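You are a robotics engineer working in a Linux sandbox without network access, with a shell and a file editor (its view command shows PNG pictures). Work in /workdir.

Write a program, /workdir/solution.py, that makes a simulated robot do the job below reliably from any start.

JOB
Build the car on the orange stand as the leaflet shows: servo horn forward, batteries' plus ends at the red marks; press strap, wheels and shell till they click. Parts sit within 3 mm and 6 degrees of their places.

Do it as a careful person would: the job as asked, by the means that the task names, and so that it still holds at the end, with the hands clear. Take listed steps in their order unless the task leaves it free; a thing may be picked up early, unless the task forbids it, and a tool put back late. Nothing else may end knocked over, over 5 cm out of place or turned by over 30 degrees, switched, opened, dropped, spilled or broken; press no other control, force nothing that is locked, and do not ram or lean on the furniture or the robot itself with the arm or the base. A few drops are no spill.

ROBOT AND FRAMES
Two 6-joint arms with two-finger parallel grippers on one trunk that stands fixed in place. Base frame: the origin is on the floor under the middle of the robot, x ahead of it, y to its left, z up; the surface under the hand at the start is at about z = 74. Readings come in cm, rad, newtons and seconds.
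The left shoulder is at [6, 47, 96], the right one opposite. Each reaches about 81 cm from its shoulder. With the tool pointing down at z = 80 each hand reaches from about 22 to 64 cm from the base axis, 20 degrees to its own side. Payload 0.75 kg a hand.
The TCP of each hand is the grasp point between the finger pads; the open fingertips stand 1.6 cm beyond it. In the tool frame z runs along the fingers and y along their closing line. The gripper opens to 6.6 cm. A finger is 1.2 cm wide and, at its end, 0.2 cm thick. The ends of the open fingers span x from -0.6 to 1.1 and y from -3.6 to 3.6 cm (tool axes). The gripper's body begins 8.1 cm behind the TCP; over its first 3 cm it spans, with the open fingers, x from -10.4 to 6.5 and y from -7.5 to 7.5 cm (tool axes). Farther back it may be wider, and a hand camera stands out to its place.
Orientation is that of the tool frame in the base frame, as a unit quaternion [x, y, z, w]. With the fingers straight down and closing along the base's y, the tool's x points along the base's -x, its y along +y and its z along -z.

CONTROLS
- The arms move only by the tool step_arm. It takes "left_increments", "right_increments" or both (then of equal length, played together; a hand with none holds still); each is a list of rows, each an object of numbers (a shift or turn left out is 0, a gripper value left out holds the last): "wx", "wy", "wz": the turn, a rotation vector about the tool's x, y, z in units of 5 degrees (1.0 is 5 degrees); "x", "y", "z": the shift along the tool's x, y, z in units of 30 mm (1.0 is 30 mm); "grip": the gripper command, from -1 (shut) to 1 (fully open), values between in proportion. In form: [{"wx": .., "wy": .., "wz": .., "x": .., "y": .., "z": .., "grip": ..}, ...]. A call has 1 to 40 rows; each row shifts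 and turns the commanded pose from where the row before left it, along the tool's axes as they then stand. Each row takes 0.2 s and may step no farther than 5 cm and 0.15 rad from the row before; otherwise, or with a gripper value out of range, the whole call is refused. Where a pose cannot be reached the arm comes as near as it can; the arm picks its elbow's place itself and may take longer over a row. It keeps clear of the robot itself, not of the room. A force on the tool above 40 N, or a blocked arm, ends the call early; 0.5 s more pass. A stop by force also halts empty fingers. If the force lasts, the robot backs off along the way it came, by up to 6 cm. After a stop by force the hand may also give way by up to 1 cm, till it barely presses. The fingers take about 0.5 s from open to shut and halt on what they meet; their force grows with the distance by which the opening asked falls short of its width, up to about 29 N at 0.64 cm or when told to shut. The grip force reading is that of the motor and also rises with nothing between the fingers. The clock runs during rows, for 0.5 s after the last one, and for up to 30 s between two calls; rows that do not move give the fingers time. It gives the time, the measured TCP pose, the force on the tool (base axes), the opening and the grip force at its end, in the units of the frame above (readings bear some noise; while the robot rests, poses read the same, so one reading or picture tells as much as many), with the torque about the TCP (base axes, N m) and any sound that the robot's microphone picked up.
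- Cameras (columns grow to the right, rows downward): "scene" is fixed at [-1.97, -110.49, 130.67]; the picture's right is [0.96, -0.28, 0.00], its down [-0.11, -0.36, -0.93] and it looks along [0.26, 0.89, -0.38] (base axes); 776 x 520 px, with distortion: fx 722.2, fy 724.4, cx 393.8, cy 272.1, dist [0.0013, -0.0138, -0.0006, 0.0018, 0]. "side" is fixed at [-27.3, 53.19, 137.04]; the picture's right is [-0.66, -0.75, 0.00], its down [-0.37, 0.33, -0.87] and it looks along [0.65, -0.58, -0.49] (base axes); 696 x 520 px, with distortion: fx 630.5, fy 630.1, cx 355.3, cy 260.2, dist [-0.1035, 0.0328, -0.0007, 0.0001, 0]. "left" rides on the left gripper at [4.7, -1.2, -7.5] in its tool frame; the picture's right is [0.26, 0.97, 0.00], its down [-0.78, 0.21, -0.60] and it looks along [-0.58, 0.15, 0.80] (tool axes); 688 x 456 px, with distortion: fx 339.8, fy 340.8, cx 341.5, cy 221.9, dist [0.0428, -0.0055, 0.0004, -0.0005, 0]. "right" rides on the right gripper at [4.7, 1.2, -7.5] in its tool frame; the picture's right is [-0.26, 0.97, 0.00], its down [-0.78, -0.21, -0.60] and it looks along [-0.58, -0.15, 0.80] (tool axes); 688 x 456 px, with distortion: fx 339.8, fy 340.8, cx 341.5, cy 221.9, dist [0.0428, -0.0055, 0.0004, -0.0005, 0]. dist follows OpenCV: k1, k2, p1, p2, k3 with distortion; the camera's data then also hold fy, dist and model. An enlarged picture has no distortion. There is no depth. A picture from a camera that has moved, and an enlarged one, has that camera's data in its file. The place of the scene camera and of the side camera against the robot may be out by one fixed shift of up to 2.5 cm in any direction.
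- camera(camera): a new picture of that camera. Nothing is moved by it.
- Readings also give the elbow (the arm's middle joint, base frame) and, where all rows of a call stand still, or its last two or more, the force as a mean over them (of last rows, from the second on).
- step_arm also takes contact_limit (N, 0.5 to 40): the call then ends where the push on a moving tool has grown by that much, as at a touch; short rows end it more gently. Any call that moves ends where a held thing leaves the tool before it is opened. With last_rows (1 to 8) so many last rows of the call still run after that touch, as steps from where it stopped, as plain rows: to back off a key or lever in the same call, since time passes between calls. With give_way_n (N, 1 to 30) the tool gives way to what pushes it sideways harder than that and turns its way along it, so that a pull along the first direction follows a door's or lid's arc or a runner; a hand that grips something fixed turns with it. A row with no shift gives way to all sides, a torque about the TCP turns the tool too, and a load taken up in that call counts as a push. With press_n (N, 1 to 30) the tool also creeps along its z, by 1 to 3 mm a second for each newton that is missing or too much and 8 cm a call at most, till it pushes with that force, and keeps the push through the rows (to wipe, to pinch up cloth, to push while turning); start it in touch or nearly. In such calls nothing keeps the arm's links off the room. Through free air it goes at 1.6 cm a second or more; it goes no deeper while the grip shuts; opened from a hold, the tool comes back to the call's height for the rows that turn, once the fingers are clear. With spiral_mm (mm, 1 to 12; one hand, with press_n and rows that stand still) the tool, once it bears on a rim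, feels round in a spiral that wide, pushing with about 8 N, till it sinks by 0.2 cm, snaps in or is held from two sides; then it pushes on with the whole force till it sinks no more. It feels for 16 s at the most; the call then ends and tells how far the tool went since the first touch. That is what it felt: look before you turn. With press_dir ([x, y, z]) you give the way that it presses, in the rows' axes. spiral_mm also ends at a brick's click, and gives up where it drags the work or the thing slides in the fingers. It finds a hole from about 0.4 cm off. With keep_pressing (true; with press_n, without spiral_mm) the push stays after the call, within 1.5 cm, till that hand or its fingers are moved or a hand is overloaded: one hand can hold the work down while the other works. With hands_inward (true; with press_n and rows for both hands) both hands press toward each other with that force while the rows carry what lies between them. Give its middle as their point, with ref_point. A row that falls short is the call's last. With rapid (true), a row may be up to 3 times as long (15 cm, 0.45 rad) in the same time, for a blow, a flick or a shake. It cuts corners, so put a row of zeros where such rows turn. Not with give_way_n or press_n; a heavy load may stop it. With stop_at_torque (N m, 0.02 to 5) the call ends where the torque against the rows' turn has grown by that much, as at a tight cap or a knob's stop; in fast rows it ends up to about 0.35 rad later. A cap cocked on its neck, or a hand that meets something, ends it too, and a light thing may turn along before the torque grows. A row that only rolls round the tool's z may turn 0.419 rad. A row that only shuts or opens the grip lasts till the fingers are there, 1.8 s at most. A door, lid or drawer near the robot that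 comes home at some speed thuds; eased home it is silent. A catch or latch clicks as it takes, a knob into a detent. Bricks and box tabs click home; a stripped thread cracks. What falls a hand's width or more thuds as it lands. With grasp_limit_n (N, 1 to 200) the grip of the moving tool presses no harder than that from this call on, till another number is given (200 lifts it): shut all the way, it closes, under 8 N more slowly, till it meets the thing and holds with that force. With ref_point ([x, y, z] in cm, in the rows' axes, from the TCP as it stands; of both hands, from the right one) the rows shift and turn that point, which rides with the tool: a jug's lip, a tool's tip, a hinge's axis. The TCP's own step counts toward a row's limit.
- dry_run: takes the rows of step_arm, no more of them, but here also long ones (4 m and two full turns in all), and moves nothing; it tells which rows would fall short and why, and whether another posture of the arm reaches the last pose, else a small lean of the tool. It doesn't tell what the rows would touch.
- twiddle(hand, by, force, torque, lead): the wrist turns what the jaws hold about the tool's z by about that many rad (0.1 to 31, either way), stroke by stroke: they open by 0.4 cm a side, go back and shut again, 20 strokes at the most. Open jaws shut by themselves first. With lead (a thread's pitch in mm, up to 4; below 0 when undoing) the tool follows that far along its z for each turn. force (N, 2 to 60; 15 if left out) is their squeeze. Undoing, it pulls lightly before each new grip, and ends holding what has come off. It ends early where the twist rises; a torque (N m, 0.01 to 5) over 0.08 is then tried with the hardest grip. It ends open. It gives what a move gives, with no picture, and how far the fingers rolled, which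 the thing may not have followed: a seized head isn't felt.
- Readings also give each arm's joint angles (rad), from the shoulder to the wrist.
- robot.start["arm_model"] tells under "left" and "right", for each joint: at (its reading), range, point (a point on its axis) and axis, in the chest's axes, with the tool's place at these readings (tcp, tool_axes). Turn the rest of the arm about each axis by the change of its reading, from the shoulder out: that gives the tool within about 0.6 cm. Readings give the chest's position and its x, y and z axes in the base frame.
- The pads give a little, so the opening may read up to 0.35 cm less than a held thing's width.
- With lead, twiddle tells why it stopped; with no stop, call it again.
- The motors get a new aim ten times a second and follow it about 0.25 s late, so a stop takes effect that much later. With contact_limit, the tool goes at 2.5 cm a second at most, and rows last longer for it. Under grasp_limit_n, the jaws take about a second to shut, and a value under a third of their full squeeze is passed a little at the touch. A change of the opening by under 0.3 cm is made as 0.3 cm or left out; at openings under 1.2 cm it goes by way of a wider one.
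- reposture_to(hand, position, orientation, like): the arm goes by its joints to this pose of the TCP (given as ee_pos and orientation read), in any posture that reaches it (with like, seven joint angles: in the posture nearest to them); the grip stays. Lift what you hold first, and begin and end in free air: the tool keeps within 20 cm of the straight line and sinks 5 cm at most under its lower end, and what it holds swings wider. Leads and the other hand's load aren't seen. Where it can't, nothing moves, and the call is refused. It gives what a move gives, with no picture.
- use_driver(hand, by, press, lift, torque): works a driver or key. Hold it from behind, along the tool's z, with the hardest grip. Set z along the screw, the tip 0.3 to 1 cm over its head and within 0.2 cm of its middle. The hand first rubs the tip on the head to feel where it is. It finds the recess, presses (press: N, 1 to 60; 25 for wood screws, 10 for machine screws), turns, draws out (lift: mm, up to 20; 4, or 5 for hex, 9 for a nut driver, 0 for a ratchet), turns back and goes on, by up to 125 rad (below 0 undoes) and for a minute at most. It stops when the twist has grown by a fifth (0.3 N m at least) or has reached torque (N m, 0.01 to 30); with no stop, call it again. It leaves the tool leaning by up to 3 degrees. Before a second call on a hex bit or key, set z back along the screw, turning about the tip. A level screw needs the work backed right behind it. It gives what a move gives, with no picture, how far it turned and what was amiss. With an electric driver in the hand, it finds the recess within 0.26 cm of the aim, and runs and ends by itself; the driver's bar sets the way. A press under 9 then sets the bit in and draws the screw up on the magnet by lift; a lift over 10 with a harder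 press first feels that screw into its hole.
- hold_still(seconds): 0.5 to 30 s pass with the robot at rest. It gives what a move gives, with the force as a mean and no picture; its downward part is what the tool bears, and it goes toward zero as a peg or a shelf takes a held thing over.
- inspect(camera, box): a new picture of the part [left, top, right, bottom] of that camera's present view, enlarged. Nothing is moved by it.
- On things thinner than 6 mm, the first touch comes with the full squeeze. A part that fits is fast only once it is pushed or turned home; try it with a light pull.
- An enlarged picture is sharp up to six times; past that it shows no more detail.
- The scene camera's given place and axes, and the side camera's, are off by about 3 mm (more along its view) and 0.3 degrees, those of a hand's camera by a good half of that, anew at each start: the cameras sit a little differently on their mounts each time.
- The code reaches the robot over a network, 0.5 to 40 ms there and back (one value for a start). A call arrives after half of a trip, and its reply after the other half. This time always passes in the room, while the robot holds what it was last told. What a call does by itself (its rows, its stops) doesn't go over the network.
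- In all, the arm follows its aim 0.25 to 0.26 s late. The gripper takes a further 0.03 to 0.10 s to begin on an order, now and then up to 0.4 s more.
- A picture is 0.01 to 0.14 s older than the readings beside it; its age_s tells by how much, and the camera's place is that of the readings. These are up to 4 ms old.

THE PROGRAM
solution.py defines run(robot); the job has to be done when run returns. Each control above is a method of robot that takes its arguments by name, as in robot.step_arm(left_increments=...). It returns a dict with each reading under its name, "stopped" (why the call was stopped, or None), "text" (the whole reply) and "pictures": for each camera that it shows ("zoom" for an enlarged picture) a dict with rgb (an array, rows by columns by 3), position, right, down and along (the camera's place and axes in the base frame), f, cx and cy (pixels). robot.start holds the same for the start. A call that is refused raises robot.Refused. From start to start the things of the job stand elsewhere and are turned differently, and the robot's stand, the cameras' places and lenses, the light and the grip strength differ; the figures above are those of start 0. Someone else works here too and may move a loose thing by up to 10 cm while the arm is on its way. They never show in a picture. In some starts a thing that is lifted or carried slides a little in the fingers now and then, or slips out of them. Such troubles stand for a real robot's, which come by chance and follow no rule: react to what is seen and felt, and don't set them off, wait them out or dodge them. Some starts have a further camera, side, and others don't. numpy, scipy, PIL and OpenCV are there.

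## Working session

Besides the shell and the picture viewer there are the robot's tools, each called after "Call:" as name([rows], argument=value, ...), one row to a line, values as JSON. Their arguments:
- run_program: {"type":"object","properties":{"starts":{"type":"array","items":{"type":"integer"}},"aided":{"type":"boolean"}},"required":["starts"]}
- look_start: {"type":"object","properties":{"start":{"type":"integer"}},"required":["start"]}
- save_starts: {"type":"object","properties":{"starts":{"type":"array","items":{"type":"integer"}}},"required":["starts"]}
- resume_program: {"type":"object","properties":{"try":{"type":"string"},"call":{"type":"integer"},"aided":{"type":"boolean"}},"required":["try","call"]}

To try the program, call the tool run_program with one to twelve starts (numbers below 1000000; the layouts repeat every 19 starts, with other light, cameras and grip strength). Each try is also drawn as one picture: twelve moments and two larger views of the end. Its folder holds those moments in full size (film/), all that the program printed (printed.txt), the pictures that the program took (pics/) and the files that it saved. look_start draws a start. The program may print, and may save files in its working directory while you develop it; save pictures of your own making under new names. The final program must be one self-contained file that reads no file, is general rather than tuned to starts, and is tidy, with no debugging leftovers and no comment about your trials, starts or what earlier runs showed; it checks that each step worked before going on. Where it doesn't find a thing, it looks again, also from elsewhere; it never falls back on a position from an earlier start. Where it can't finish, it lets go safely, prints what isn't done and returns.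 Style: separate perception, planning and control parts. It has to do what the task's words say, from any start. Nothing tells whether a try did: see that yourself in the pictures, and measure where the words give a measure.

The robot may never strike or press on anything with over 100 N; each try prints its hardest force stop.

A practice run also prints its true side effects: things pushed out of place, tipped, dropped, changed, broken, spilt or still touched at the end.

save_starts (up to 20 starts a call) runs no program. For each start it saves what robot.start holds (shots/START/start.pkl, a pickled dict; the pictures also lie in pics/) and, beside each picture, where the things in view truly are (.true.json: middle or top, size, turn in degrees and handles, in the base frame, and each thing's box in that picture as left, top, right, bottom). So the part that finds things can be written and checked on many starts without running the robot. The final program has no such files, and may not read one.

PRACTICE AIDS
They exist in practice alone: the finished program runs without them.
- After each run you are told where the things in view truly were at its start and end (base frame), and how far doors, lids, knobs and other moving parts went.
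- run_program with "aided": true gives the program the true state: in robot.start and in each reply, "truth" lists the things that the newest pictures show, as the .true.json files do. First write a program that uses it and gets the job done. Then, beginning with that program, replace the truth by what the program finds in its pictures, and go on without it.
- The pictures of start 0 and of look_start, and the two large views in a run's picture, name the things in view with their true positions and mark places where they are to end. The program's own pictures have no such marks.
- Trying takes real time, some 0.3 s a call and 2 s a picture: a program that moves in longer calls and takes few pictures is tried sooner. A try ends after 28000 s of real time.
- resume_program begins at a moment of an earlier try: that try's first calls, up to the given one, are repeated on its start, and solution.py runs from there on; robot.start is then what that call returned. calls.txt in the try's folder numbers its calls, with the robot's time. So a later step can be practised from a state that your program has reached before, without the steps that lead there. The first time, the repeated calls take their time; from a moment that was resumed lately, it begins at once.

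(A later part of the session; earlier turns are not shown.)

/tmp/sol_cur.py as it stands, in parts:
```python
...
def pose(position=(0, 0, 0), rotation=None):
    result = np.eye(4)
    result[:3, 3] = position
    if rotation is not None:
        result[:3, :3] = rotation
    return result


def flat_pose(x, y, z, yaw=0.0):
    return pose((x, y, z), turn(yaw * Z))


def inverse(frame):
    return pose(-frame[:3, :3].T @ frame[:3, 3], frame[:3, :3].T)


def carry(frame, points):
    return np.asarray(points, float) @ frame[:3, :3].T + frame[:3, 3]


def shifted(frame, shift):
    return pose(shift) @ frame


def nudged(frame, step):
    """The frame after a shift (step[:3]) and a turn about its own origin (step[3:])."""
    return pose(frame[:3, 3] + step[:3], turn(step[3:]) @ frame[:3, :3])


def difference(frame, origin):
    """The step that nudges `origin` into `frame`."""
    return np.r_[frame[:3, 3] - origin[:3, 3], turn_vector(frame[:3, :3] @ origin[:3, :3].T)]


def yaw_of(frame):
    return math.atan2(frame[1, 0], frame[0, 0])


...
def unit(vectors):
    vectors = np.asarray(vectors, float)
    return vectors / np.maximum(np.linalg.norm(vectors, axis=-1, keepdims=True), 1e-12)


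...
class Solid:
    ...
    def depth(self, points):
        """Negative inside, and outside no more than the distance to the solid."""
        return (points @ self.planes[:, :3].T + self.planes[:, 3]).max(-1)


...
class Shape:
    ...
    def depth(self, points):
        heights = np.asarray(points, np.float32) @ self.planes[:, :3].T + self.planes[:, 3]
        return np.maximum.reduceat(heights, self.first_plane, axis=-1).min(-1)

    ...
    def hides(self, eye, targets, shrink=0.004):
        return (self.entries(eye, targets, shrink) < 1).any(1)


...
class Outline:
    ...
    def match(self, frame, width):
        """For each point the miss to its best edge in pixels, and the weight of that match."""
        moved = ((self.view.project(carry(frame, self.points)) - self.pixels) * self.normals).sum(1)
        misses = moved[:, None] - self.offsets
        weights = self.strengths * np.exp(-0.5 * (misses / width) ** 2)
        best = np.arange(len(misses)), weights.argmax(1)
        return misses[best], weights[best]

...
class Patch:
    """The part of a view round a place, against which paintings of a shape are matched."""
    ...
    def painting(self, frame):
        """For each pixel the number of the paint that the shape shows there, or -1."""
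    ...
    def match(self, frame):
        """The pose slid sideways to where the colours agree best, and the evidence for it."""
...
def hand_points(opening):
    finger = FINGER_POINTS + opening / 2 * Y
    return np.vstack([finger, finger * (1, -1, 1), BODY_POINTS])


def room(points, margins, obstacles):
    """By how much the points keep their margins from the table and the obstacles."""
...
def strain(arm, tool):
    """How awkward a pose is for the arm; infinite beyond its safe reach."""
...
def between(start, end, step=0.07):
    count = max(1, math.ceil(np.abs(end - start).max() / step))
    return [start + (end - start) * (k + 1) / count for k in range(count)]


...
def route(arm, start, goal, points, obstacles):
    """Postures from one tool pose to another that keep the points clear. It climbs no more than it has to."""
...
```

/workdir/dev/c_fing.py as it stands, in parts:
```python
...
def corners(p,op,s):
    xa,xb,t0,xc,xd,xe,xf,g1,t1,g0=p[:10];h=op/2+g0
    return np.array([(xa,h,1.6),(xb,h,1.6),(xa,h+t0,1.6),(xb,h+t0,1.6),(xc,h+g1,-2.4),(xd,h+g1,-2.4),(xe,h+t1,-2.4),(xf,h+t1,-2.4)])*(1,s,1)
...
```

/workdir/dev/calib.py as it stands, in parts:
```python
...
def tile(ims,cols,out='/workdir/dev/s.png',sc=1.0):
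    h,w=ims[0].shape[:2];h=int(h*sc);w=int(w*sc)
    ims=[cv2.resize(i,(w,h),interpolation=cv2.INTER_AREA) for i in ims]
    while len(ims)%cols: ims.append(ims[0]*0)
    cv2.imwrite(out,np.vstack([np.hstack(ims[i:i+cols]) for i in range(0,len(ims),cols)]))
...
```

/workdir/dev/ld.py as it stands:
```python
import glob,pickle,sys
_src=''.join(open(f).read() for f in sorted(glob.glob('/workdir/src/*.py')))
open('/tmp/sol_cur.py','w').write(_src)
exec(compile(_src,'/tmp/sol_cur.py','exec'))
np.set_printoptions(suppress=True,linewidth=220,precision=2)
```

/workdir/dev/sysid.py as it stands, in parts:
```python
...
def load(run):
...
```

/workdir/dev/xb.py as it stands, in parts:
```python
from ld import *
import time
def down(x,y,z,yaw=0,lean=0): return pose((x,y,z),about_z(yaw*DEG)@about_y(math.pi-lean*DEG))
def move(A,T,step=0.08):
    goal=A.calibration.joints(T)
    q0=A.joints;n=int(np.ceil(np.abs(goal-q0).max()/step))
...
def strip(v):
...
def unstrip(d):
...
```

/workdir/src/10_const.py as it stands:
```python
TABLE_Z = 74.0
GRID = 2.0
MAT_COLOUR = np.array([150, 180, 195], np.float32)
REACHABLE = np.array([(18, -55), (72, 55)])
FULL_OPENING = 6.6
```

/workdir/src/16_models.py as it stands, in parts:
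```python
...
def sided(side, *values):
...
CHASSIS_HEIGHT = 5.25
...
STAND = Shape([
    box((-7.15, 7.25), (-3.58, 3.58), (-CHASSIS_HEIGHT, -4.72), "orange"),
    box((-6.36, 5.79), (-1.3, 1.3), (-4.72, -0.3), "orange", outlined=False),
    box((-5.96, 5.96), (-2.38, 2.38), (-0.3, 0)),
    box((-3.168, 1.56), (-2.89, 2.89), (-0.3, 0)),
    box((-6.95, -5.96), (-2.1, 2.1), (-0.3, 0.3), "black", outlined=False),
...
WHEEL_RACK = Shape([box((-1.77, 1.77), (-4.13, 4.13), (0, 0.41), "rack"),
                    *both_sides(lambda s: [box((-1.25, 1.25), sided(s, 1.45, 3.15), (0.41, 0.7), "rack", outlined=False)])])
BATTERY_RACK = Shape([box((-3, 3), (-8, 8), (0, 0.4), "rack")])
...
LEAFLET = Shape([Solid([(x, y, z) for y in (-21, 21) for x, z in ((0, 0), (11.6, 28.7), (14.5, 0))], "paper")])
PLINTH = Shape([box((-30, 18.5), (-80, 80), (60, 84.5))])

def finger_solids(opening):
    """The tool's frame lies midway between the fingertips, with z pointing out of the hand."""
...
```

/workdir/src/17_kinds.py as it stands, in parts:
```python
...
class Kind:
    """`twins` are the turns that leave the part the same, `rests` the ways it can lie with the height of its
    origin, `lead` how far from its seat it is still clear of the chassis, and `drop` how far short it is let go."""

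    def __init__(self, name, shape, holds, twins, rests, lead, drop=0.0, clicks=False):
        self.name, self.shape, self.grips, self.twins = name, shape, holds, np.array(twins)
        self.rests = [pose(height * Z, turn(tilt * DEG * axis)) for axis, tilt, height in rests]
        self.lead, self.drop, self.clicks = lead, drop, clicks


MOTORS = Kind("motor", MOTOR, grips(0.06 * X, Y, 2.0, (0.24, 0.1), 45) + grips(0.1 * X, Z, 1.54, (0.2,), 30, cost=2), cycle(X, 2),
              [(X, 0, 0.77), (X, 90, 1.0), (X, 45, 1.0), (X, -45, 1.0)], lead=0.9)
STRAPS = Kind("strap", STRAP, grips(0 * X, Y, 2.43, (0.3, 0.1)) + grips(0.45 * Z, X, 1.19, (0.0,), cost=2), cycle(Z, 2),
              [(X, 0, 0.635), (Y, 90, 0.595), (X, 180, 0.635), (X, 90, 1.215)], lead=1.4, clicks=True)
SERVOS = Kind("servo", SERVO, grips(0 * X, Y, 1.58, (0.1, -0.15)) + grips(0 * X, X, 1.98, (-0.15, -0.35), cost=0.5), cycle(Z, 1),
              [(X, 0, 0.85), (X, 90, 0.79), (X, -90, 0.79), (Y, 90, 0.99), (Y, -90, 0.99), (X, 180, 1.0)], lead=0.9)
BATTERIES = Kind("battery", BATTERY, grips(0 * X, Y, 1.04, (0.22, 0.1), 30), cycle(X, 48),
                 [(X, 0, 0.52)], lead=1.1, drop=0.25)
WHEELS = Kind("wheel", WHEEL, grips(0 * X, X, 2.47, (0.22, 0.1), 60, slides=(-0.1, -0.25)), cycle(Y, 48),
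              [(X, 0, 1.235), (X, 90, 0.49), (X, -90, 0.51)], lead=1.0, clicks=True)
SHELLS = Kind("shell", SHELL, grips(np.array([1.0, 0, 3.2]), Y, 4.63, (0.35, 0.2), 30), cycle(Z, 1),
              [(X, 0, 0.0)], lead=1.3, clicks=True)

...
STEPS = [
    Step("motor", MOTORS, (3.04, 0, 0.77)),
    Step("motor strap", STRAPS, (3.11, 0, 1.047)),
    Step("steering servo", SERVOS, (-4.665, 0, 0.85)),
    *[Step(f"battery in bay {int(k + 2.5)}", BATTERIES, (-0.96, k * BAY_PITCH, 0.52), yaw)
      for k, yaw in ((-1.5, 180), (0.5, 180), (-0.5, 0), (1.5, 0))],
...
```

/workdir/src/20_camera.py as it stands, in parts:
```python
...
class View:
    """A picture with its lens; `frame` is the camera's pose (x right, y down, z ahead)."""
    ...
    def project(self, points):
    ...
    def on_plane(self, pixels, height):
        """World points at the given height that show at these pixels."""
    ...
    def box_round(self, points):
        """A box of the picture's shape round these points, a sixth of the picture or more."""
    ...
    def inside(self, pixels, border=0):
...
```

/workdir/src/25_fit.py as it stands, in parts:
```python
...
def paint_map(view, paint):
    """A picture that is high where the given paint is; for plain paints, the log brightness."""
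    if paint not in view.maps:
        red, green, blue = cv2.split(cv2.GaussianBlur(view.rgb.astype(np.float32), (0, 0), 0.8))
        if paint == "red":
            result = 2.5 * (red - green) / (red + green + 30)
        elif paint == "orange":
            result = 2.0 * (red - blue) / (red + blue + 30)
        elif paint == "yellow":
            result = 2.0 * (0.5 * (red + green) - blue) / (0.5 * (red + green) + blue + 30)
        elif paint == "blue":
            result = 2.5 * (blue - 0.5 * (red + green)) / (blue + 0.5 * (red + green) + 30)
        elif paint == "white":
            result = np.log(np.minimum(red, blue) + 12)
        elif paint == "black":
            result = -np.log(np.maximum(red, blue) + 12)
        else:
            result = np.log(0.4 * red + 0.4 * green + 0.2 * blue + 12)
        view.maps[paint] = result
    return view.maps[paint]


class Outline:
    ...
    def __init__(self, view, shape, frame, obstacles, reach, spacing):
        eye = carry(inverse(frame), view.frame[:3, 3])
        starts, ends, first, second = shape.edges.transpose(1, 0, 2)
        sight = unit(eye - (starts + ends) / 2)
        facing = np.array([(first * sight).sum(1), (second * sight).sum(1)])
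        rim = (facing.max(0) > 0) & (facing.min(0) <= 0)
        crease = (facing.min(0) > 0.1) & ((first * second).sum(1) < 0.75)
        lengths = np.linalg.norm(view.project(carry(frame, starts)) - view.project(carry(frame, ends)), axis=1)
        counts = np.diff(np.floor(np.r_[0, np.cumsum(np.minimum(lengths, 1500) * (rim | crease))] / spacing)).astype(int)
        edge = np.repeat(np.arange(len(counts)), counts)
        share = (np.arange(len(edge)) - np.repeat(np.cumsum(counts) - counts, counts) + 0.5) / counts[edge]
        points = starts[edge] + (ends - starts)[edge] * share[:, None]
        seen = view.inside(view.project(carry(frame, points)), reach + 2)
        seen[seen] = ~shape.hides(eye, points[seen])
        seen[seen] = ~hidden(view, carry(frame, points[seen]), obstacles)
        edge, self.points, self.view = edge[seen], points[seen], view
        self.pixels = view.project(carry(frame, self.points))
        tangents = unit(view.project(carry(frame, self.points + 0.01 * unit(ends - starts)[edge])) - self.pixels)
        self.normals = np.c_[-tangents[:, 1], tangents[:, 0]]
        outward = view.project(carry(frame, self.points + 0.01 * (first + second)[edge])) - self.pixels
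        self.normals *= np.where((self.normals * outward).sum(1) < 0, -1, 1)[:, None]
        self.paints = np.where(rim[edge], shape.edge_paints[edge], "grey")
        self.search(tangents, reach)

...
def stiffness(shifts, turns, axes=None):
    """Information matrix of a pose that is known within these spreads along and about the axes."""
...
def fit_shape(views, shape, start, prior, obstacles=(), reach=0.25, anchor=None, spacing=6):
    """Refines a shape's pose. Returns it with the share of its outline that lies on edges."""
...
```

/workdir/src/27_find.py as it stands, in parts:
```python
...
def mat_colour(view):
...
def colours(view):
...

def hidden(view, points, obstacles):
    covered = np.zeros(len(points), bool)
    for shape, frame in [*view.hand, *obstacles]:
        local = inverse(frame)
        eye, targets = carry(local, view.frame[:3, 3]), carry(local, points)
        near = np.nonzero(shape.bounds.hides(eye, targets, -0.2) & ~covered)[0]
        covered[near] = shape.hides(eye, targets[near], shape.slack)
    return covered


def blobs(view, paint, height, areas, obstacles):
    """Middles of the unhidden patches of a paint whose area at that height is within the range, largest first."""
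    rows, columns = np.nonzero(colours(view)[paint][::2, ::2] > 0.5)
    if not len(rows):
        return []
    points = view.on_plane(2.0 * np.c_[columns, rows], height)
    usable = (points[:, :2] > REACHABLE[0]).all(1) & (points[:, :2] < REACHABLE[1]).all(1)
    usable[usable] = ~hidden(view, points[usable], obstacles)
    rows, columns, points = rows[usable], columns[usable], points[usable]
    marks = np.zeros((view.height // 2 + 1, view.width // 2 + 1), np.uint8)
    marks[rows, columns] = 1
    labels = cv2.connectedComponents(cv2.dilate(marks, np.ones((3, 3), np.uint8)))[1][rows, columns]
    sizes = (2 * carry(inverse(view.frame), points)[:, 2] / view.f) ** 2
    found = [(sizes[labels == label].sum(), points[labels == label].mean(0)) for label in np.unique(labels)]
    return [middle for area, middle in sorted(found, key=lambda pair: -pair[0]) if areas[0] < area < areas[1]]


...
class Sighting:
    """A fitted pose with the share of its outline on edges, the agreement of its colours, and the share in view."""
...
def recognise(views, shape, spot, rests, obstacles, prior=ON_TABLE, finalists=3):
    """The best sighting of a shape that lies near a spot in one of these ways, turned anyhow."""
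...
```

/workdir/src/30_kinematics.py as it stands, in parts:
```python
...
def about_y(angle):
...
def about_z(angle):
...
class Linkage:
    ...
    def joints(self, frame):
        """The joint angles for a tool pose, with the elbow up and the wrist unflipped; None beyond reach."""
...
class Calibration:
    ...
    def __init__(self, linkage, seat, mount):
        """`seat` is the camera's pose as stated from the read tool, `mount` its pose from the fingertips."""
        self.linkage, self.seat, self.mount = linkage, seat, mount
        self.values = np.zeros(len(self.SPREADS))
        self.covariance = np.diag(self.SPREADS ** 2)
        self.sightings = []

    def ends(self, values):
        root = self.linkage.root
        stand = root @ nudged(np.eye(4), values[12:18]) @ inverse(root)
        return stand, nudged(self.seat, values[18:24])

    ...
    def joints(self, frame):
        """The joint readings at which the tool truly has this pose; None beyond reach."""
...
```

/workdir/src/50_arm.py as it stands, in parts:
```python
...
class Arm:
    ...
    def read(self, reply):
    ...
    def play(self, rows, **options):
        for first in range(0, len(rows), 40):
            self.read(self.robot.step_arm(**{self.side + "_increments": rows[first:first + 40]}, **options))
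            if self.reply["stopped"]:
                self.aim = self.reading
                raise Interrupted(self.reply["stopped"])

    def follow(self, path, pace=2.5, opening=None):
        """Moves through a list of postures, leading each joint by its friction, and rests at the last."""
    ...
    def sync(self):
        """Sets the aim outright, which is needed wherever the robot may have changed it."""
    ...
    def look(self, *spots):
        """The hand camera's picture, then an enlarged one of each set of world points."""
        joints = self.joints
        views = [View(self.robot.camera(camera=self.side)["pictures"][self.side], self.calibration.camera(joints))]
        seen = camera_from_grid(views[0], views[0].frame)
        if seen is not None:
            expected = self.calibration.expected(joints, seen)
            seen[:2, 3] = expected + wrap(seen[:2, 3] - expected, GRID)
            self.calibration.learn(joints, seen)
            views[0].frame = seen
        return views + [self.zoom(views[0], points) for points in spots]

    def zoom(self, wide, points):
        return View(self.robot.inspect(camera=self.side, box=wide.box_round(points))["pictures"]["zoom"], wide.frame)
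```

View /workdir/dev/s.png

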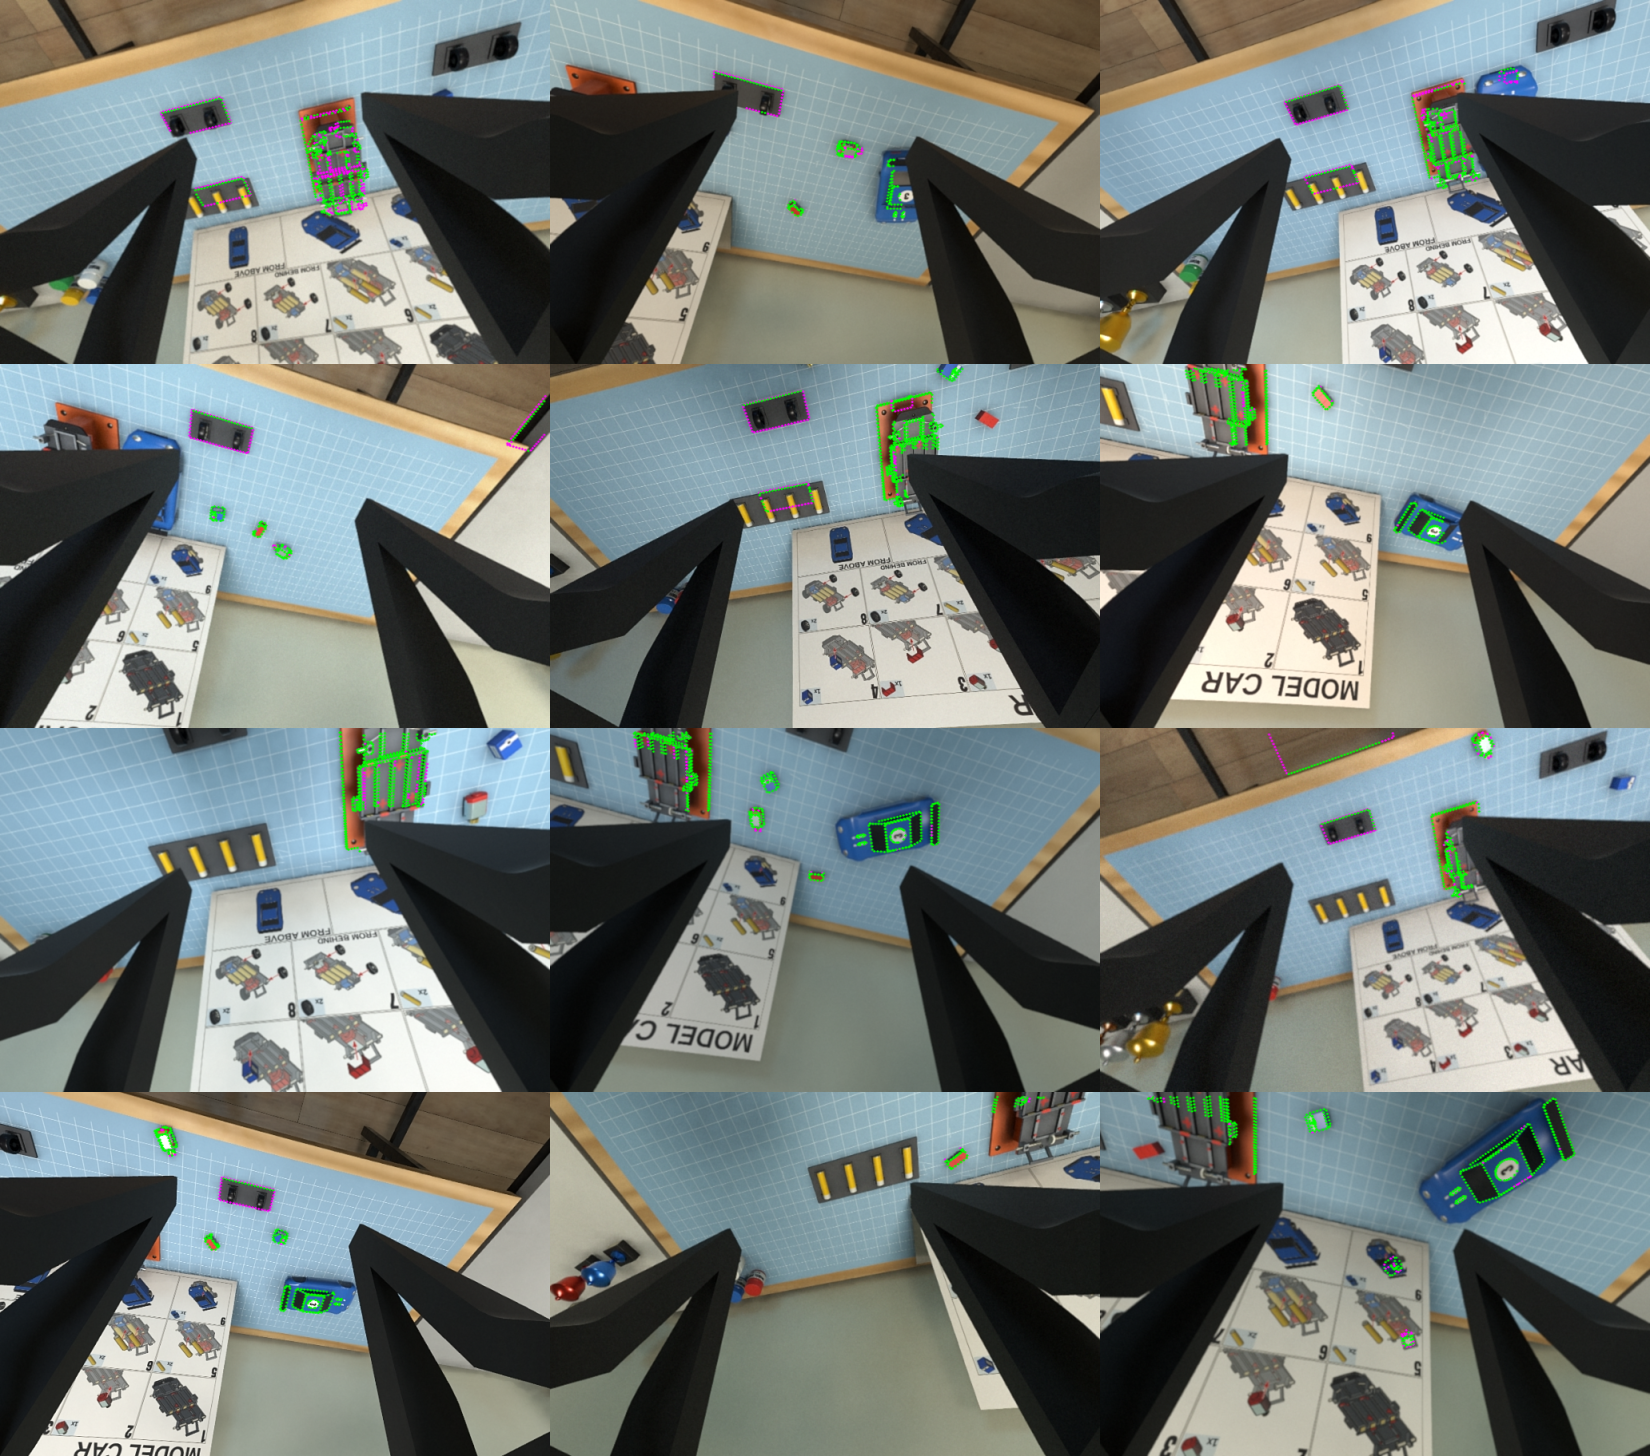

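```bash
cd /workdir; python - <<'E'
s=open('src/25_fit.py').read()
s=s.replace('''        elif paint == "white":''','''        elif paint in ("white", "paper"):''').replace('elif paint == "black":','elif paint in ("black", "rack"):')
s=s.replace('''        self.paints = np.where(rim[edge], shape.edge_paints[edge], "grey")''','''        self.paints = np.where(rim[edge] & ~np.isin(shape.edge_paints[edge], ("brass", "spokes")), shape.edge_paints[edge], "grey")''')
open('src/25_fit.py','w').write(s)
s=open('src/17_kinds.py').read()
s=s.replace('''    """`twins` are the turns that leave the part the same, `rests` the ways it can lie with the height of its
    origin, `lead` how far from its seat it is still clear of the chassis, and `drop` how far short it is let go."""

    def __init__(self, name, shape, holds, twins, rests, lead, drop=0.0, clicks=False):
        self.name, self.shape, self.grips, self.twins = name, shape, holds, np.array(twins)
''','''    """`mark` is the paint that gives the part away and the area that it may cover, `twins` are the turns that leave
    the part the same, `rests` the ways it can lie with the height of its origin, `lead` how far from its seat it is
    still clear of the chassis, and `drop` how far short of its seat it is let go."""

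    def __init__(self, name, shape, mark, holds, twins, rests, lead, drop=0.0, clicks=False):
        self.name, self.shape, self.grips, self.twins = name, shape, holds, np.array(twins)
        self.paint, self.areas = mark[0], mark[1:]
''')
s=s.replace('MOTOR, grips','MOTOR, ("red", 0.2, 7),\n              grips').replace('STRAP, grips','STRAP, ("red", 0.3, 9),\n              grips').replace('SERVO, grips','SERVO, ("blue", 0.4, 12),\n              grips')
s=s.replace('BATTERY, grips','BATTERY, ("yellow", 0.8, 9), grips').replace('WHEEL, grips','WHEEL, ("rack", 1, 14), grips').replace('SHELL, grips','SHELL, ("blue", 12, 200), grips')
s=s.replace('lead=0.9)\nSTRAPS','lead=0.62)\nSTRAPS').replace('lead=1.4','lead=1.0').replace('lead=0.9)','lead=0.65)').replace('lead=1.1','lead=0.85').replace('lead=1.0, clicks=True)\nSHELLS','lead=0.8, clicks=True)\nSHELLS').replace('lead=1.3','lead=0.8')
open('src/17_kinds.py','w').write(s)
s=open('src/50_arm.py').read()
s=s.replace('''            views[0].frame = seen
        return views''','''            views[0].frame = seen
        views[0].mat = mat_colour(views[0])
        views[0].hand = [(Shape(finger_solids(self.opening), -0.08), views[0].frame @ inverse(self.calibration.mount))]
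        return views''')
s=s.replace('''        return View(self.robot.inspect(camera=self.side, box=wide.box_round(points))["pictures"]["zoom"], wide.frame)
''','''        view = View(self.robot.inspect(camera=self.side, box=wide.box_round(points))["pictures"]["zoom"], wide.frame)
        view.mat, view.hand = wide.mat, wide.hand
        return view
''')
s=s.replace('''            if self.reply["stopped"]:''','''            TRACE.append((self.side, rows[first:first + 40], options, {k: v for k, v in self.reply.items() if k not in ("pictures", "truth")}, self.aim, self.tool))  #D
            if self.reply["stopped"]:''')
open('src/50_arm.py','w').write(s)
s=open('src/30_kinematics.py').read()
s=s.replace('''        self.sightings = []
''','''        self.sightings = []
        self.origin = np.zeros(3)
''').replace("stand = root @ nudged(np.eye(4), values[12:18]) @ inverse(root)","stand = shifted(root @ nudged(np.eye(4), values[12:18]) @ inverse(root), self.origin)")
open('src/30_kinematics.py','w').write(s)
s=open('src/10_const.py').read()
open('src/10_const.py','w').write(s.rstrip()+'\nTRACE, KEEP = [], []  #D\n\n\n')
E
cat > src/28_scene.py <<'E'
# ======================================================================================
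# Perception: what is where
# ======================================================================================

def find_fingers(views, opening):
    """The camera's pose from the fingertips, as views of the open fingers show it. Their frames are the stated one."""
    fingers = Shape(finger_solids(opening)[::2])
    knuckles = [(Shape(finger_solids(opening)[1::2], -0.6), np.eye(4))]
    starts = [pose(shift) for shift in np.vstack([np.zeros(3), 0.3 * np.eye(3), -0.3 * np.eye(3)])]
    fits = [fit_shape(views, fingers, start, stiffness(0.3, 0.4 * DEG), knuckles, 0.35, np.eye(4)) for start in starts]
    frame, score = max(fits, key=lambda fit: fit[1])
    return inverse(frame) @ views[0].frame, score


def find_leaflet(views, stand):
    """The leaflet's pose behind the stand that best parts what looks like paper from what looks like mat."""
    eyes, points, votes = [], [], []
    for view in views:
        rows, columns = np.mgrid[2:view.height:5, 2:view.width:5].reshape(2, -1)
        spots = view.on_plane(np.c_[columns, rows], TABLE_Z)
        local = carry(inverse(stand), spots)
        near = (np.abs(local[:, 0] - 12) < 7) & (np.abs(local[:, 1]) < 34)
        near[near] = ~hidden(view, spots[near], [(STAND, stand)])
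        eyes.append(view.frame[:3, 3]), points.append(spots[near])
        votes.append((0.3 + 0.7 * colours(view)["paper"] - 1.3 * colours(view)["mat"])[rows, columns][near])

    def frame(place):
        return stand @ flat_pose(place[0], place[1], -CHASSIS_HEIGHT, place[2] * DEG)

    def score(place):
        local = inverse(frame(place))
        return sum(vote[LEAFLET.hides(carry(local, eye), carry(local, spots))].sum() for eye, spots, vote in zip(eyes, points, votes))

    place = np.array([11.0, 0, 0])
    for span in (8, 3, 1.5):
        for axis in (1, 0, 2):
            place = max((place + step * np.eye(3)[axis] for step in sorted(np.linspace(-span, span, 13), key=abs)), key=score)
    return frame(place)


class Part:
    def __init__(self, kind, frame):
        self.kind, self.frame, self.step = kind, frame, None


class Scene:
    def __init__(self):
        self.stand = None
        self.fixtures = [(PLINTH, np.eye(4))]
        self.racks = []
        self.parts = []

    def obstacles(self, *without):
        stand = [] if self.stand is None else [(STAND, self.stand)]
        return stand + self.fixtures + self.racks + [(p.kind.shape, p.frame) for p in self.parts if p not in without]

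    def loose(self, kind):
        return [part for part in self.parts if part.kind is kind and part.step is None]

    def missing(self, kind):
        return sum(step.kind is kind for step in STEPS) - sum(part.kind is kind for part in self.parts)

    def slots(self):
        """Where wheels stand in their racks."""
        return [carry(frame, (0, y, 1.62)) for shape, frame in self.racks if shape is WHEEL_RACK for y in (-2.3, 2.3)]

    def floor(self, spot):
        """The point under a spot on which a part would lie."""
        on_rack = any(shape.depth(carry(inverse(frame), (*spot[:2], TABLE_Z + 0.2))) < 0 for shape, frame in self.racks)
        return np.r_[spot[:2], TABLE_Z + 0.4 * on_rack]

    def spots(self, view, kind):
        """Places in a view where a part of this kind may be that is not known yet."""
        spots = blobs(view, kind.paint, TABLE_Z + kind.shape.middle[2] + kind.rests[0][2, 3], kind.areas, self.obstacles(),
                      self.racks if kind is WHEELS else [])
        if kind is WHEELS:
            slots = np.reshape(self.slots(), (-1, 3))
            spots = list(slots[view.inside(view.project(slots), 15) & ~hidden(view, slots, self.obstacles())]) + spots
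        return spots

    def note_racks(self, view):
        for shape, areas in ((BATTERY_RACK, (40, 130)), (WHEEL_RACK, (12, 60))):
            for spot in blobs(view, "rack", TABLE_Z + 0.4, areas, self.obstacles(), self.racks):
                seen = recognise([view], shape, np.r_[spot[:2], TABLE_Z], [np.eye(4)], self.obstacles())
                print("   rack", areas, seen.frame[:2, 3], round(yaw_of(seen.frame) / DEG), "%.2f %.2f %.2f" % (seen.edges, seen.colours, seen.visible))  #D
                if seen.edges > 0.6 and seen.colours > 0.25 and seen.visible > 0.6:
                    self.racks.append((shape, seen.frame))


E
python - <<'E'
s=open('/workdir/src/27_find.py').read()
s=s.replace('def blobs(view, paint, height, areas, obstacles):','def blobs(view, paint, height, areas, obstacles, flat=()):').replace('''    usable[usable] = ~hidden(view, points[usable], obstacles)
''','''    usable[usable] = ~hidden(view, points[usable], obstacles)
    usable[usable] = ~hidden(view, view.on_plane(2.0 * np.c_[columns, rows][usable], TABLE_Z), flat)
''').replace('''    """Middles of the unhidden patches of a paint whose area at that height is within the range, largest first."""''','''    """Middles of the patches of a paint whose area at that height is within the range, largest first.
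    What obstacles hide is left out, and so is what shows against the `flat` things."""''')
s=s.replace('''    for shape, frame in [*view.hand, *obstacles]:
        local = inverse(frame)
        eye, targets = carry(local, view.frame[:3, 3]), carry(local, points)
        near = np.nonzero(shape.bounds.hides(eye, targets, -0.2) & ~covered)[0]
        covered[near] = shape.hides(eye, targets[near], shape.slack)
''','''    for shape, frame in [*view.hand, *obstacles]:
        local = inverse(frame)
        eye, targets = carry(local, view.frame[:3, 3]), carry(local, points)
        near = np.nonzero(shape.bounds.hides(eye, targets, -0.7) & ~covered)[0]
        covered[near] = shape.hides(eye, targets[near], min(shape.slack, -margin) if margin else shape.slack)
''').replace('def hidden(view, points, obstacles):','def hidden(view, points, obstacles, margin=0.0):')
s=s.replace('~hidden(view, points[usable], obstacles)','~hidden(view, points[usable], obstacles, 0.25)').replace('TABLE_Z), flat)','TABLE_Z), flat, 0.25)')
open('/workdir/src/27_find.py','w').write(s)
E
cat > src/60_job.py <<'E'
# ======================================================================================
# Control: the job
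# ======================================================================================

class Setback(Exception):
    """Something did not go as planned; the step can be tried again."""


def pointing_down(position, yaw=0.0, lean=0.0):
    return pose(position, about_z(yaw) @ about_y(math.pi - lean))


class Workshop:
    """Both arms with what they know of the table. One arm works while the other is parked."""

    def __init__(self, robot):
        self.arms = self.right, self.left = Arm(robot, "right"), Arm(robot, "left")
        self.scene = Scene()
        self.active = None

    # ---- moving

    def use(self, arm):
        if self.active is not arm:
            if self.active is not None:
                self.park(self.active)
                arm.read(self.active.reply)
            self.active = arm
            arm.sync()

    def park(self, arm):
        self.travel(arm, pointing_down((30, arm.sign * 46, 97)))

    def travel(self, arm, goal, load=None, opening=None):
        """Goes to a tool pose round everything known; `load` is the part in the hand."""
        self.use(arm)
        points = hand_points(max(arm.opening, opening or 0))
        if load is not None:
            points = np.vstack([points, carry(load.held, load.kind.shape.corners[::3])])
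        path = route(arm, arm.tool, goal, points, self.scene.obstacles(load))
        if path is None:
            raise Setback("there is no clear way for the hand")
        arm.follow(path, opening=opening)

    def vantage(self, arm, spot, distances=(28, 32, 24)):
        """A tool pose from which the camera sees the spot ahead of the fingers; None if the arm has none."""
        sight = arm.calibration.mount @ np.r_[unit((0, -0.4, 1)), 0]
        options = []
        for distance, lean, yaw in itertools.product(distances, (0, 12, 24, 36, 48), (0, -25, -50, 25)):
            tool = pointing_down(spot, arm.sign * yaw * DEG, lean * DEG)
            tool = tool @ pose(-arm.calibration.mount[:3, 3] - distance * sight[:3])
            options.append((strain(arm, tool) + abs(yaw) / 25 + abs(distance - distances[0]) / 4, tool))
        for cost, tool in sorted(options, key=lambda option: option[0]):
            if cost < np.inf and tool[2, 3] > 86 and room(carry(tool, hand_points(FULL_OPENING)), 3.0, self.scene.obstacles()) > 0:
                return tool
        return None

    def look_at(self, arm, spot, *details):
        tool = self.vantage(arm, np.asarray(spot, float))
        if tool is None:
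            return None
        self.travel(arm, tool, opening=FULL_OPENING)
        return arm.look(*details)

    # ---- getting to know the table

    def survey(self):
        for arm in self.arms:
            arm.sync()
        firsts = {}
        for arm in self.arms:
            arm.look()
            arm.follow(between(arm.joints, arm.calibration.joints(pointing_down((33, arm.sign * 34, 98)))))
            firsts[arm] = [self.measure_fingers(arm)]
        self.active = self.left
        for arm in self.arms:
            firsts[arm] += self.find_stand(arm)
        self.scene.fixtures.append((LEAFLET, find_leaflet(sum(firsts.values(), []), self.scene.stand)))
        print("leaflet", (inverse(self.scene.stand) @ self.scene.fixtures[-1][1])[:2, 3], round(yaw_of(self.scene.fixtures[-1][1]) / DEG, 1))  #D
        for view in sum(firsts.values(), [])[::-1]:
            self.scene.note_racks(view)
        self.search([step.kind for step in STEPS])

    def measure_fingers(self, arm):
        tips = [carry(arm.tool, list(itertools.product((-1.4, 1.1), sided(side, 3, 4.2), (-1.8, 0.4)))) for side in (-1, 1)]
        wide, *zooms = arm.look(*tips)
        for view in zooms:
            view.frame, view.hand = arm.calibration.mount, []
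        mount, score = find_fingers(zooms, arm.opening)
        print("fingers", arm.side, difference(mount, arm.calibration.mount)[:3], round(score, 2))  #D
        if score > 0.5:
            arm.calibration.mount = mount
        return wide

    def find_stand(self, arm):
        """Finds the stand, or, if the other arm has, makes this arm's count of the grid agree with it."""
        views, scene = [], self.scene
        known = scene.stand
        spot = None if known is None else known[:3, 3]
        for y in (-12, -25, 0, 12, 25):
            if spot is None:
                self.travel(arm, pointing_down((34, y - 4, 98), lean=8 * DEG))
                views += arm.look()
                spot = next(iter(blobs(views[-1], "orange", TABLE_Z + 0.5, (6, 200), [])), None)
        for offset in ((-2, 5), (-2, 12), (-5, 0), (1, 8), (-5, 16)):
            if spot is None:
                break
            scene.fixtures.append((LEAFLET_ZONE, pose((*spot[:2], TABLE_Z))))
            new = self.look_at(arm, (spot[0] + offset[0], spot[1] + arm.sign * offset[1], TABLE_Z + 3))
            scene.fixtures.pop()
            if new is None:
                continue
            views += new
            spots = blobs(new[0], "orange", TABLE_Z + 0.5, (3, 200), [])
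            if not spots:
                continue
            spot = np.mean([s for s in spots if np.linalg.norm(s - spots[0]) < 12], axis=0)
            seen = recognise(new, STAND, np.r_[spot[:2], TABLE_Z], [pose(CHASSIS_HEIGHT * Z)], [], finalists=4)
            zoom = arm.zoom(new[0], carry(seen.frame, STAND.corners))
            seen = Sighting([zoom], STAND, seen.frame, stiffness((1, 1, 0.03), (0.1 * DEG, 0.1 * DEG, 3 * DEG)), [], 0.2)
            print("stand", arm.side, seen.frame[:3, 3], round(yaw_of(seen.frame) / DEG, 1), "%.2f %.2f %.2f" % (seen.edges, seen.colours, seen.visible))  #D
            if seen.edges > 0.55 and seen.colours > 0.5 and seen.visible > 0.5:
                if known is None:
                    scene.stand = seen.frame
                else:
                    shift = GRID * np.round((known - seen.frame)[:3, 3] / GRID)
                    arm.calibration.origin += shift
                    arm.shift_views(shift)
                return views
        raise Setback("the stand is not to be seen")

    def identify(self, arm, wide, kind, spot, *without):
        """Takes a close look at a spot; returns the pose of the part there, or None if it is no such part."""
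        floor = self.scene.floor(spot)
        zoom = arm.zoom(wide, np.r_[spot[:2], floor[2] + 1] + 1.5 * kind.shape.radius * np.vstack([np.eye(3), -np.eye(3)]) * (1, 1, 0.5))
        obstacles = self.scene.obstacles(*without)
        seen = recognise([zoom], kind.shape, floor, kind.rests[:1], obstacles)
        if seen.merit < 1.3 and len(kind.rests) > 1:
            seen = max(seen, recognise([zoom], kind.shape, floor, kind.rests[1:], obstacles, finalists=5), key=lambda s: s.merit)
        print("   see", kind.name, seen.frame[:3, 3], round(yaw_of(seen.frame) / DEG), round(seen.frame[2, 2], 1), "%.2f %.2f %.2f" % (seen.edges, seen.colours, seen.visible))  #D
        KEEP.append(("identify", kind.name, zoom, seen.frame, spot))  #D
        return seen.frame if seen.edges > 0.45 and seen.colours > 0.3 and seen.visible > 0.6 else None

    def notice(self, arm, wide, kinds):
        """Adds to the scene the parts of these kinds that a view shows."""
        self.scene.note_racks(wide)
        for kind in (SHELLS, STRAPS, SERVOS, MOTORS, BATTERIES, WHEELS):
            for spot in self.scene.spots(wide, kind)[:6] if kind in kinds and self.scene.missing(kind) else []:
                if self.scene.missing(kind) and not hidden(wide, spot[None], [(p.kind.shape, p.frame) for p in self.scene.parts], 0.3)[0]:
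                    frame = self.identify(arm, wide, kind, spot)
                    if frame is not None:
                        self.scene.parts.append(Part(kind, frame))

    def search(self, kinds):
        """Looks over the table, from place to place, until all parts of these kinds are found."""
        for place in ((-4, 14), (4, 30), (-4, -16), (3, -12), (-12, -4), (-12, 22), (8, 14), (8, 40), (-4, -32), (-10, 38), (10, -30)):
            if not any(self.scene.missing(kind) for kind in kinds):
                return
            spot = carry(self.scene.stand, (*place, -CHASSIS_HEIGHT))
            arm = self.left if spot[1] > -3 else self.right
            views = self.look_at(arm, spot)
            if views is not None:
                self.notice(arm, views[0], kinds)


E
python - <<'E'
s=open('/workdir/src/16_models.py').read()
s=s.replace('PLINTH =','LEAFLET_ZONE = Shape([Solid([(x, y, z) for y in (-32, 32) for x, z in ((7, 0), (18.6, 28.7), (25, 0))])])\nPLINTH =')
open('/workdir/src/16_models.py','w').write(s)
s=open('/workdir/src/60_job.py').read()
s=s.replace('''                    arm.calibration.origin += shift
                    arm.shift_views(shift)
''','''                    arm.calibration.origin += shift
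                    for view in views:
                        view.frame, view.hand = shifted(view.frame, shift), [(s, shifted(f, shift)) for s, f in view.hand]
''').replace('''        firsts = {}
''','').replace('''            firsts[arm] = [self.measure_fingers(arm)]
''','''            self.measure_fingers(arm)
''').replace('''        for arm in self.arms:
            firsts[arm] += self.find_stand(arm)
''','''        views = self.find_stand(self.right) + self.find_stand(self.left)
''').replace('sum(firsts.values(), [])[::-1]','views[::-1]').replace('sum(firsts.values(), [])','views').replace('''            arm.calibration.mount = mount
        return wide
''','''            arm.calibration.mount = mount
''').replace('wide, *zooms = arm.look(*tips)','zooms = arm.look(*tips)[1:]')
open('/workdir/src/60_job.py','w').write(s)
E
cat > dev/x1.py <<'E'
from xb import *
import traceback
def dump(W):
    pickle.dump(([(k[0],k[1],{**k[2].__dict__,'maps':{},'hand':[f for s,f in k[2].hand]},*k[3:]) for k in KEEP],TRACE,W.scene.stand),open('keep.pkl','wb'))
def run(robot):
    W=Workshop(robot);t=time.time()
    try: W.survey()
    except Exception: traceback.print_exc(file=sys.stdout)
    print('time',round(time.time()-t),W.active.reply['t'],'missing',[k.name for k in {s.kind for s in STEPS} if W.scene.missing(k)])
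    dump(W)
E
cd dev; python -c "import x1"
```

```text
(no output)
```

Call:
run_program(starts=[17,1], aided=true)

```text
start 17: the program ran to its end; ended at 40 s after 29 calls; force stops 0; side effects: none; picture: runs/015_start17/film.png
truly, at the start (base frame, cm): club motor middle [24.2, 6.7, 74.8], turned -21.0 degrees; steering servo middle [41.4, 18.4, 74.9], turned 35.0 degrees; race battery middle [43.5, -14.6, 74.9], turned 90.0 degrees; race battery middle [43.5, -18.8, 74.9], turned 90.0 degrees; race battery middle [43.5, -23.0, 74.9], turned 90.0 degrees; race battery middle [43.5, -27.2, 74.9], turned 90.0 degrees; motor strap middle [32.5, 10.1, 74.6], turned 79.0 degrees; race wheel middle [29.5, -14.7, 75.6], turned 0.0 degrees; race wheel middle [29.5, -19.3, 75.6], turned 0.0 degrees; race wheel middle [29.5, 19.3, 75.6], turned -180.0 degrees; race wheel middle [29.5, 14.7, 75.6], turned -180.0 degrees; blue body shell middle [34.9, 35.1, 75.9], turned -122.0 degrees; model car leaflet middle [55.5, -2.4, 88.3], turned -88.0 degrees
truly, at the end (base frame, cm): club motor middle [24.2, 6.7, 74.8], turned -21.0 degrees; steering servo middle [41.4, 18.4, 74.9], turned 35.0 degrees; race battery middle [43.5, -14.6, 74.9], turned 90.0 degrees; race battery middle [43.5, -18.8, 74.9], turned 90.0 degrees; race battery middle [43.5, -23.0, 74.9], turned 90.0 degrees; race battery middle [43.5, -27.2, 74.9], turned 90.0 degrees; motor strap middle [32.5, 10.1, 74.6], turned 79.0 degrees; race wheel middle [29.5, -14.7, 75.6], turned 0.0 degrees; race wheel middle [29.5, -19.3, 75.6], turned 0.0 degrees; race wheel middle [29.5, 19.3, 75.6], turned -180.0 degrees; race wheel middle [29.5, 14.7, 75.6], turned -180.0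 degrees; blue body shell middle [34.9, 35.1, 75.9], turned -122.0 degrees; model car leaflet middle [55.5, -2.4, 88.3], turned -88.0 degrees; white paint pot middle [53.8, -47.8, 76.2], turned -87.0 degrees; green paint pot middle [53.0, -53.0, 76.2], turned -85.0 degrees; junior prize cup middle [46.5, -67.5, 78.9], turned -81.0 degrees
fingers right [-0.12  0.18 -0.41] 0.94
fingers left [-0.04 -0.06 -0.04] 0.99
stand right [37.2   1.   79.21] -0.0 0.88 0.68 0.51
stand left [37.17 -0.95 79.25] -0.1 0.88 0.71 0.75
leaflet [ 9.67 -2.67] 2.4
   rack (12, 60) [28.01 17.97] 180 1.00 0.89 0.68
   rack (40, 130) [ 41.99 -19.99] 0 0.99 0.43 0.91
   see shell [31.05 37.63 74.  ] -32 1.0 0.63 0.46 0.65
   see strap [31.05 11.15 74.64] -11 1.0 0.98 0.88 1.00
   see servo [39.9  19.44 74.85] -55 1.0 0.88 0.71 1.00
Traceback (most recent call last):
  File "/workdir/dev/x1.py", line 7, in run
    try: W.survey()
         ~~~~~~~~^^
  File "/tmp/sol_cur.py", line 1364, in survey
    self.search([step.kind for step in STEPS])
    ~~~~~~~~~~~^^^^^^^^^^^^^^^^^^^^^^^^^^^^^^^
  File "/tmp/sol_cur.py", line 1445, in search
    self.notice(arm, views[0], kinds)
    ~~~~~~~~~~~^^^^^^^^^^^^^^^^^^^^^^
  File "/tmp/sol_cur.py", line 1430, in notice
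    for spot in self.scene.spots(wide, kind)[:6] if kind in kinds and self.scene.missing(kind) else []:
                ~~~~~~~~~~~~~~~~^^^^^^^^^^^^
  File "/tmp/sol_cur.py", line 853, in spots
    spots = blobs(view, kind.paint, TABLE_Z + kind.shape.middle[2] + kind.rests[0][2, 3], kind.areas, self.obstacles(),
  File "/tmp/sol_cur.py", line 693, in blobs
    usable[usable] = ~hidden(view, view.on_plane(2.0 * np.c_[columns, rows][usable], TABLE_Z), flat, 0.25)
                                   ~~~~~~~~~~~~~^^^^^^^^^^^^^^^^^^^^^^^^^^^^^^^^^^^^^^^^^^^^^
  File "/tmp/sol_cur.py", line 379, in on_plane
    directions = self.rays(pixels) @ self.frame[:3, :3].T
                 ~~~~~~~~~^^^^^^^^
  File "/tmp/sol_cur.py", line 360, in rays
    flat = cv2.undistortPoints(pixels, self.lens, self.distortion).reshape(-1, 2)
           ~~~~~~~~~~~~~~~~~~~^^^^^^^^^^^^^^^^^^^^^^^^^^^^^^^^^^^^
cv2.error: OpenCV(4.12.0) /io/opencv/modules/calib3d/src/undistort.dispatch.cpp:347: error: (-215:Assertion failed) CV_IS_MAT(_src) && CV_IS_MAT(_dst) && (_src->rows == 1 || _src->cols == 1) && (_dst->rows == 1 || _dst->cols == 1) && _src->cols + _src->rows - 1 == _dst->rows + _dst->cols - 1 && (CV_MAT_TYPE(_src->type) == CV_32FC2 || CV_MAT_TYPE(_src->type) == CV_64FC2) && (CV_MAT_TYPE(_dst->type) == CV_32FC2 || CV_MAT_TYPE(_dst->type) == CV_64FC2) in function 'cvUndistortPointsInternal'

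time 20 39.1 missing ['wheel', 'motor', 'battery']

start 1: the program ran to its end; ended at 31 s after 30 calls; force stops 0; side effects: none; picture: runs/015_start1/film.png
truly, at the start (base frame, cm): club motor middle [48.4, 16.8, 74.8], turned -90.0 degrees; steering servo middle [49.4, -0.9, 74.9], turned -79.0 degrees; race battery middle [58.5, -29.6, 74.9], turned 90.0 degrees; race battery middle [58.5, -33.8, 74.9], turned 90.0 degrees; race battery middle [58.5, -38.0, 74.9], turned 90.0 degrees; race battery middle [58.5, -42.2, 74.9], turned 90.0 degrees; motor strap middle [62.2, 11.6, 74.6], turned 51.0 degrees; race wheel middle [44.5, -29.7, 75.6], turned 0.0 degrees; race wheel middle [44.5, -34.3, 75.6], turned 0.0 degrees; race wheel middle [44.5, 4.3, 75.6], turned 180.0 degrees; race wheel middle [44.5, -0.3, 75.6], turned 180.0 degrees; blue body shell middle [53.3, 26.9, 75.9], turned -73.0 degrees; model car leaflet middle [70.7, -19.7, 88.3], turned -88.0 degrees
truly, at the end (base frame, cm): club motor middle [48.4, 16.8, 74.8], turned -90.0 degrees; steering servo middle [49.4, -0.9, 74.9], turned -79.0 degrees; race battery middle [58.5, -29.6, 74.9], turned 90.0 degrees; race battery middle [58.5, -33.8, 74.9], turned 90.0 degrees; race battery middle [58.5, -38.0, 74.9], turned 90.0 degrees; race battery middle [58.5, -42.2, 74.9], turned 90.0 degrees; motor strap middle [62.2, 11.6, 74.6], turned 51.0 degrees; race wheel middle [44.5, -29.7, 75.6], turned 0.0 degrees; race wheel middle [44.5, -34.3, 75.6], turned 0.0 degrees; race wheel middle [44.5, 4.3, 75.6], turned 180.0 degrees; race wheel middle [44.5, -0.3, 75.6], turned 180.0 degrees; blue body shell middle [53.3, 26.9, 75.9], turned -73.0 degrees; model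 car leaflet middle [70.7, -19.7, 88.3], turned -88.0 degrees; white paint pot middle [68.8, -62.8, 76.2], turned -87.0 degrees
fingers right [ 0.07 -0.13 -0.3 ] 0.93
fingers left [-0.02 -0.07 -0.08] 0.92
stand right [ 55.72 -14.02  79.25] -171.2 0.28 0.39 0.90
stand right [ 52.11 -11.12  79.25] 63.0 0.20 0.51 0.23
stand right [ 55.36 -14.24  79.25] -169.1 0.24 0.34 1.00
stand right [ 54.29 -15.    79.24] 0.2 0.48 0.48 0.78
Traceback (most recent call last):
  File "/workdir/dev/x1.py", line 7, in run
    try: W.survey()
         ~~~~~~~~^^
  File "/tmp/sol_cur.py", line 1359, in survey
    views = self.find_stand(self.right) + self.find_stand(self.left)
            ~~~~~~~~~~~~~~~^^^^^^^^^^^^
  File "/tmp/sol_cur.py", line 1412, in find_stand
    raise Setback("the stand is not to be seen")
ld.Setback: the stand is not to be seen
time 22 30.6 missing ['servo', 'battery', 'strap', 'motor', 'shell', 'wheel']
```

```bash
cd /workdir; wc -l src/* | tail -20; sed -i 's/        flat = cv2.undistortPoints(pixels, self.lens, self.distortion).reshape(-1, 2)/        flat = cv2.undistortPoints(pixels, self.lens, self.distortion).reshape(-1, 2) if len(pixels) else pixels[:, 0]/' src/20_camera.py
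cat > dev/o7.py <<'E'
from calib import *
from xb import unstrip
ims=[]
for st,idx in ((1,0),(2,4),(25,4)):
    O,rv,lv,rm,lm=pickle.load(open(f'../runs/014_start{st}/over.pkl','rb'))
    side,j,vv=O[idx];v=unstrip(vv[0]);v.mat=mat_colour(v)
    M=inverse(FINGERTIPS)@(rm if side=='right' else lm)
    v.hand=[(Shape(finger_solids(6.59),-0.25),v.frame@inverse(M))]
    bs=blobs(v,'orange',74.5,(3,200),[]);b=bs[0];print(bs)
    P=Patch(v,STAND,b*(1,1,0)+77.7*Z,5,[])
    r=[P.match(flat_pose(b[0],b[1],79.25,y*DEG)) for y in range(0,360,12)]
    print([int(x[1]) for x in r],r[0][0][:3,3])
    c=P.painting(r[0][0]);
    for a in [P.evidence['orange'],P.evidence['grey'],np.pad(c,P.slide,constant_values=-1)/3.]:
        ims.append(cv2.resize(np.dstack([np.clip(128+127*a,0,255).astype(np.uint8)]*3),(300,300),interpolation=cv2.INTER_NEAREST))
tile(ims,3,sc=0.8)
E
cd dev; python o7.py
```

```text
   81 src/00_head.py
    8 src/10_const.py
   72 src/15_shapes.py
  100 src/16_models.py
   75 src/17_kinds.py
  177 src/20_camera.py
  117 src/25_fit.py
  149 src/27_find.py
   89 src/28_scene.py
  124 src/30_kinematics.py
  137 src/35_plan.py
  155 src/50_arm.py
  163 src/60_job.py
 1447 total
[array([ 48.29, -15.78,  74.5 ])]
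[489, 464, 410, 348, 263, 242, 258, 277, 256, 213, 175, 166, 194, 295, 419, 474, 433, 391, 306, 251, 240, 253, 268, 246, 214, 179, 173, 213, 290, 426] [ 54.75 -14.66  79.25]
[array([43.54, -5.2 , 74.5 ])]
[307, 318, 346, 324, 244, 224, 232, 216, 117, 72, 51, 46, 138, 201, 258, 314, 320, 329, 279, 229, 223, 219, 208, 112, 67, 85, 90, 168, 218, 279] [50.26 -4.27 79.25]
[array([ 37.18, -12.81,  74.5 ])]
[466, 402, 248, 83, -41, -134, -188, -155, -46, -10, 29, 108, 177, 247, 333, 427, 365, 244, 95, -56, -134, -191, -137, -37, -1, 30, 101, 166, 250, 353] [ 40.45 -15.32  79.25]
```

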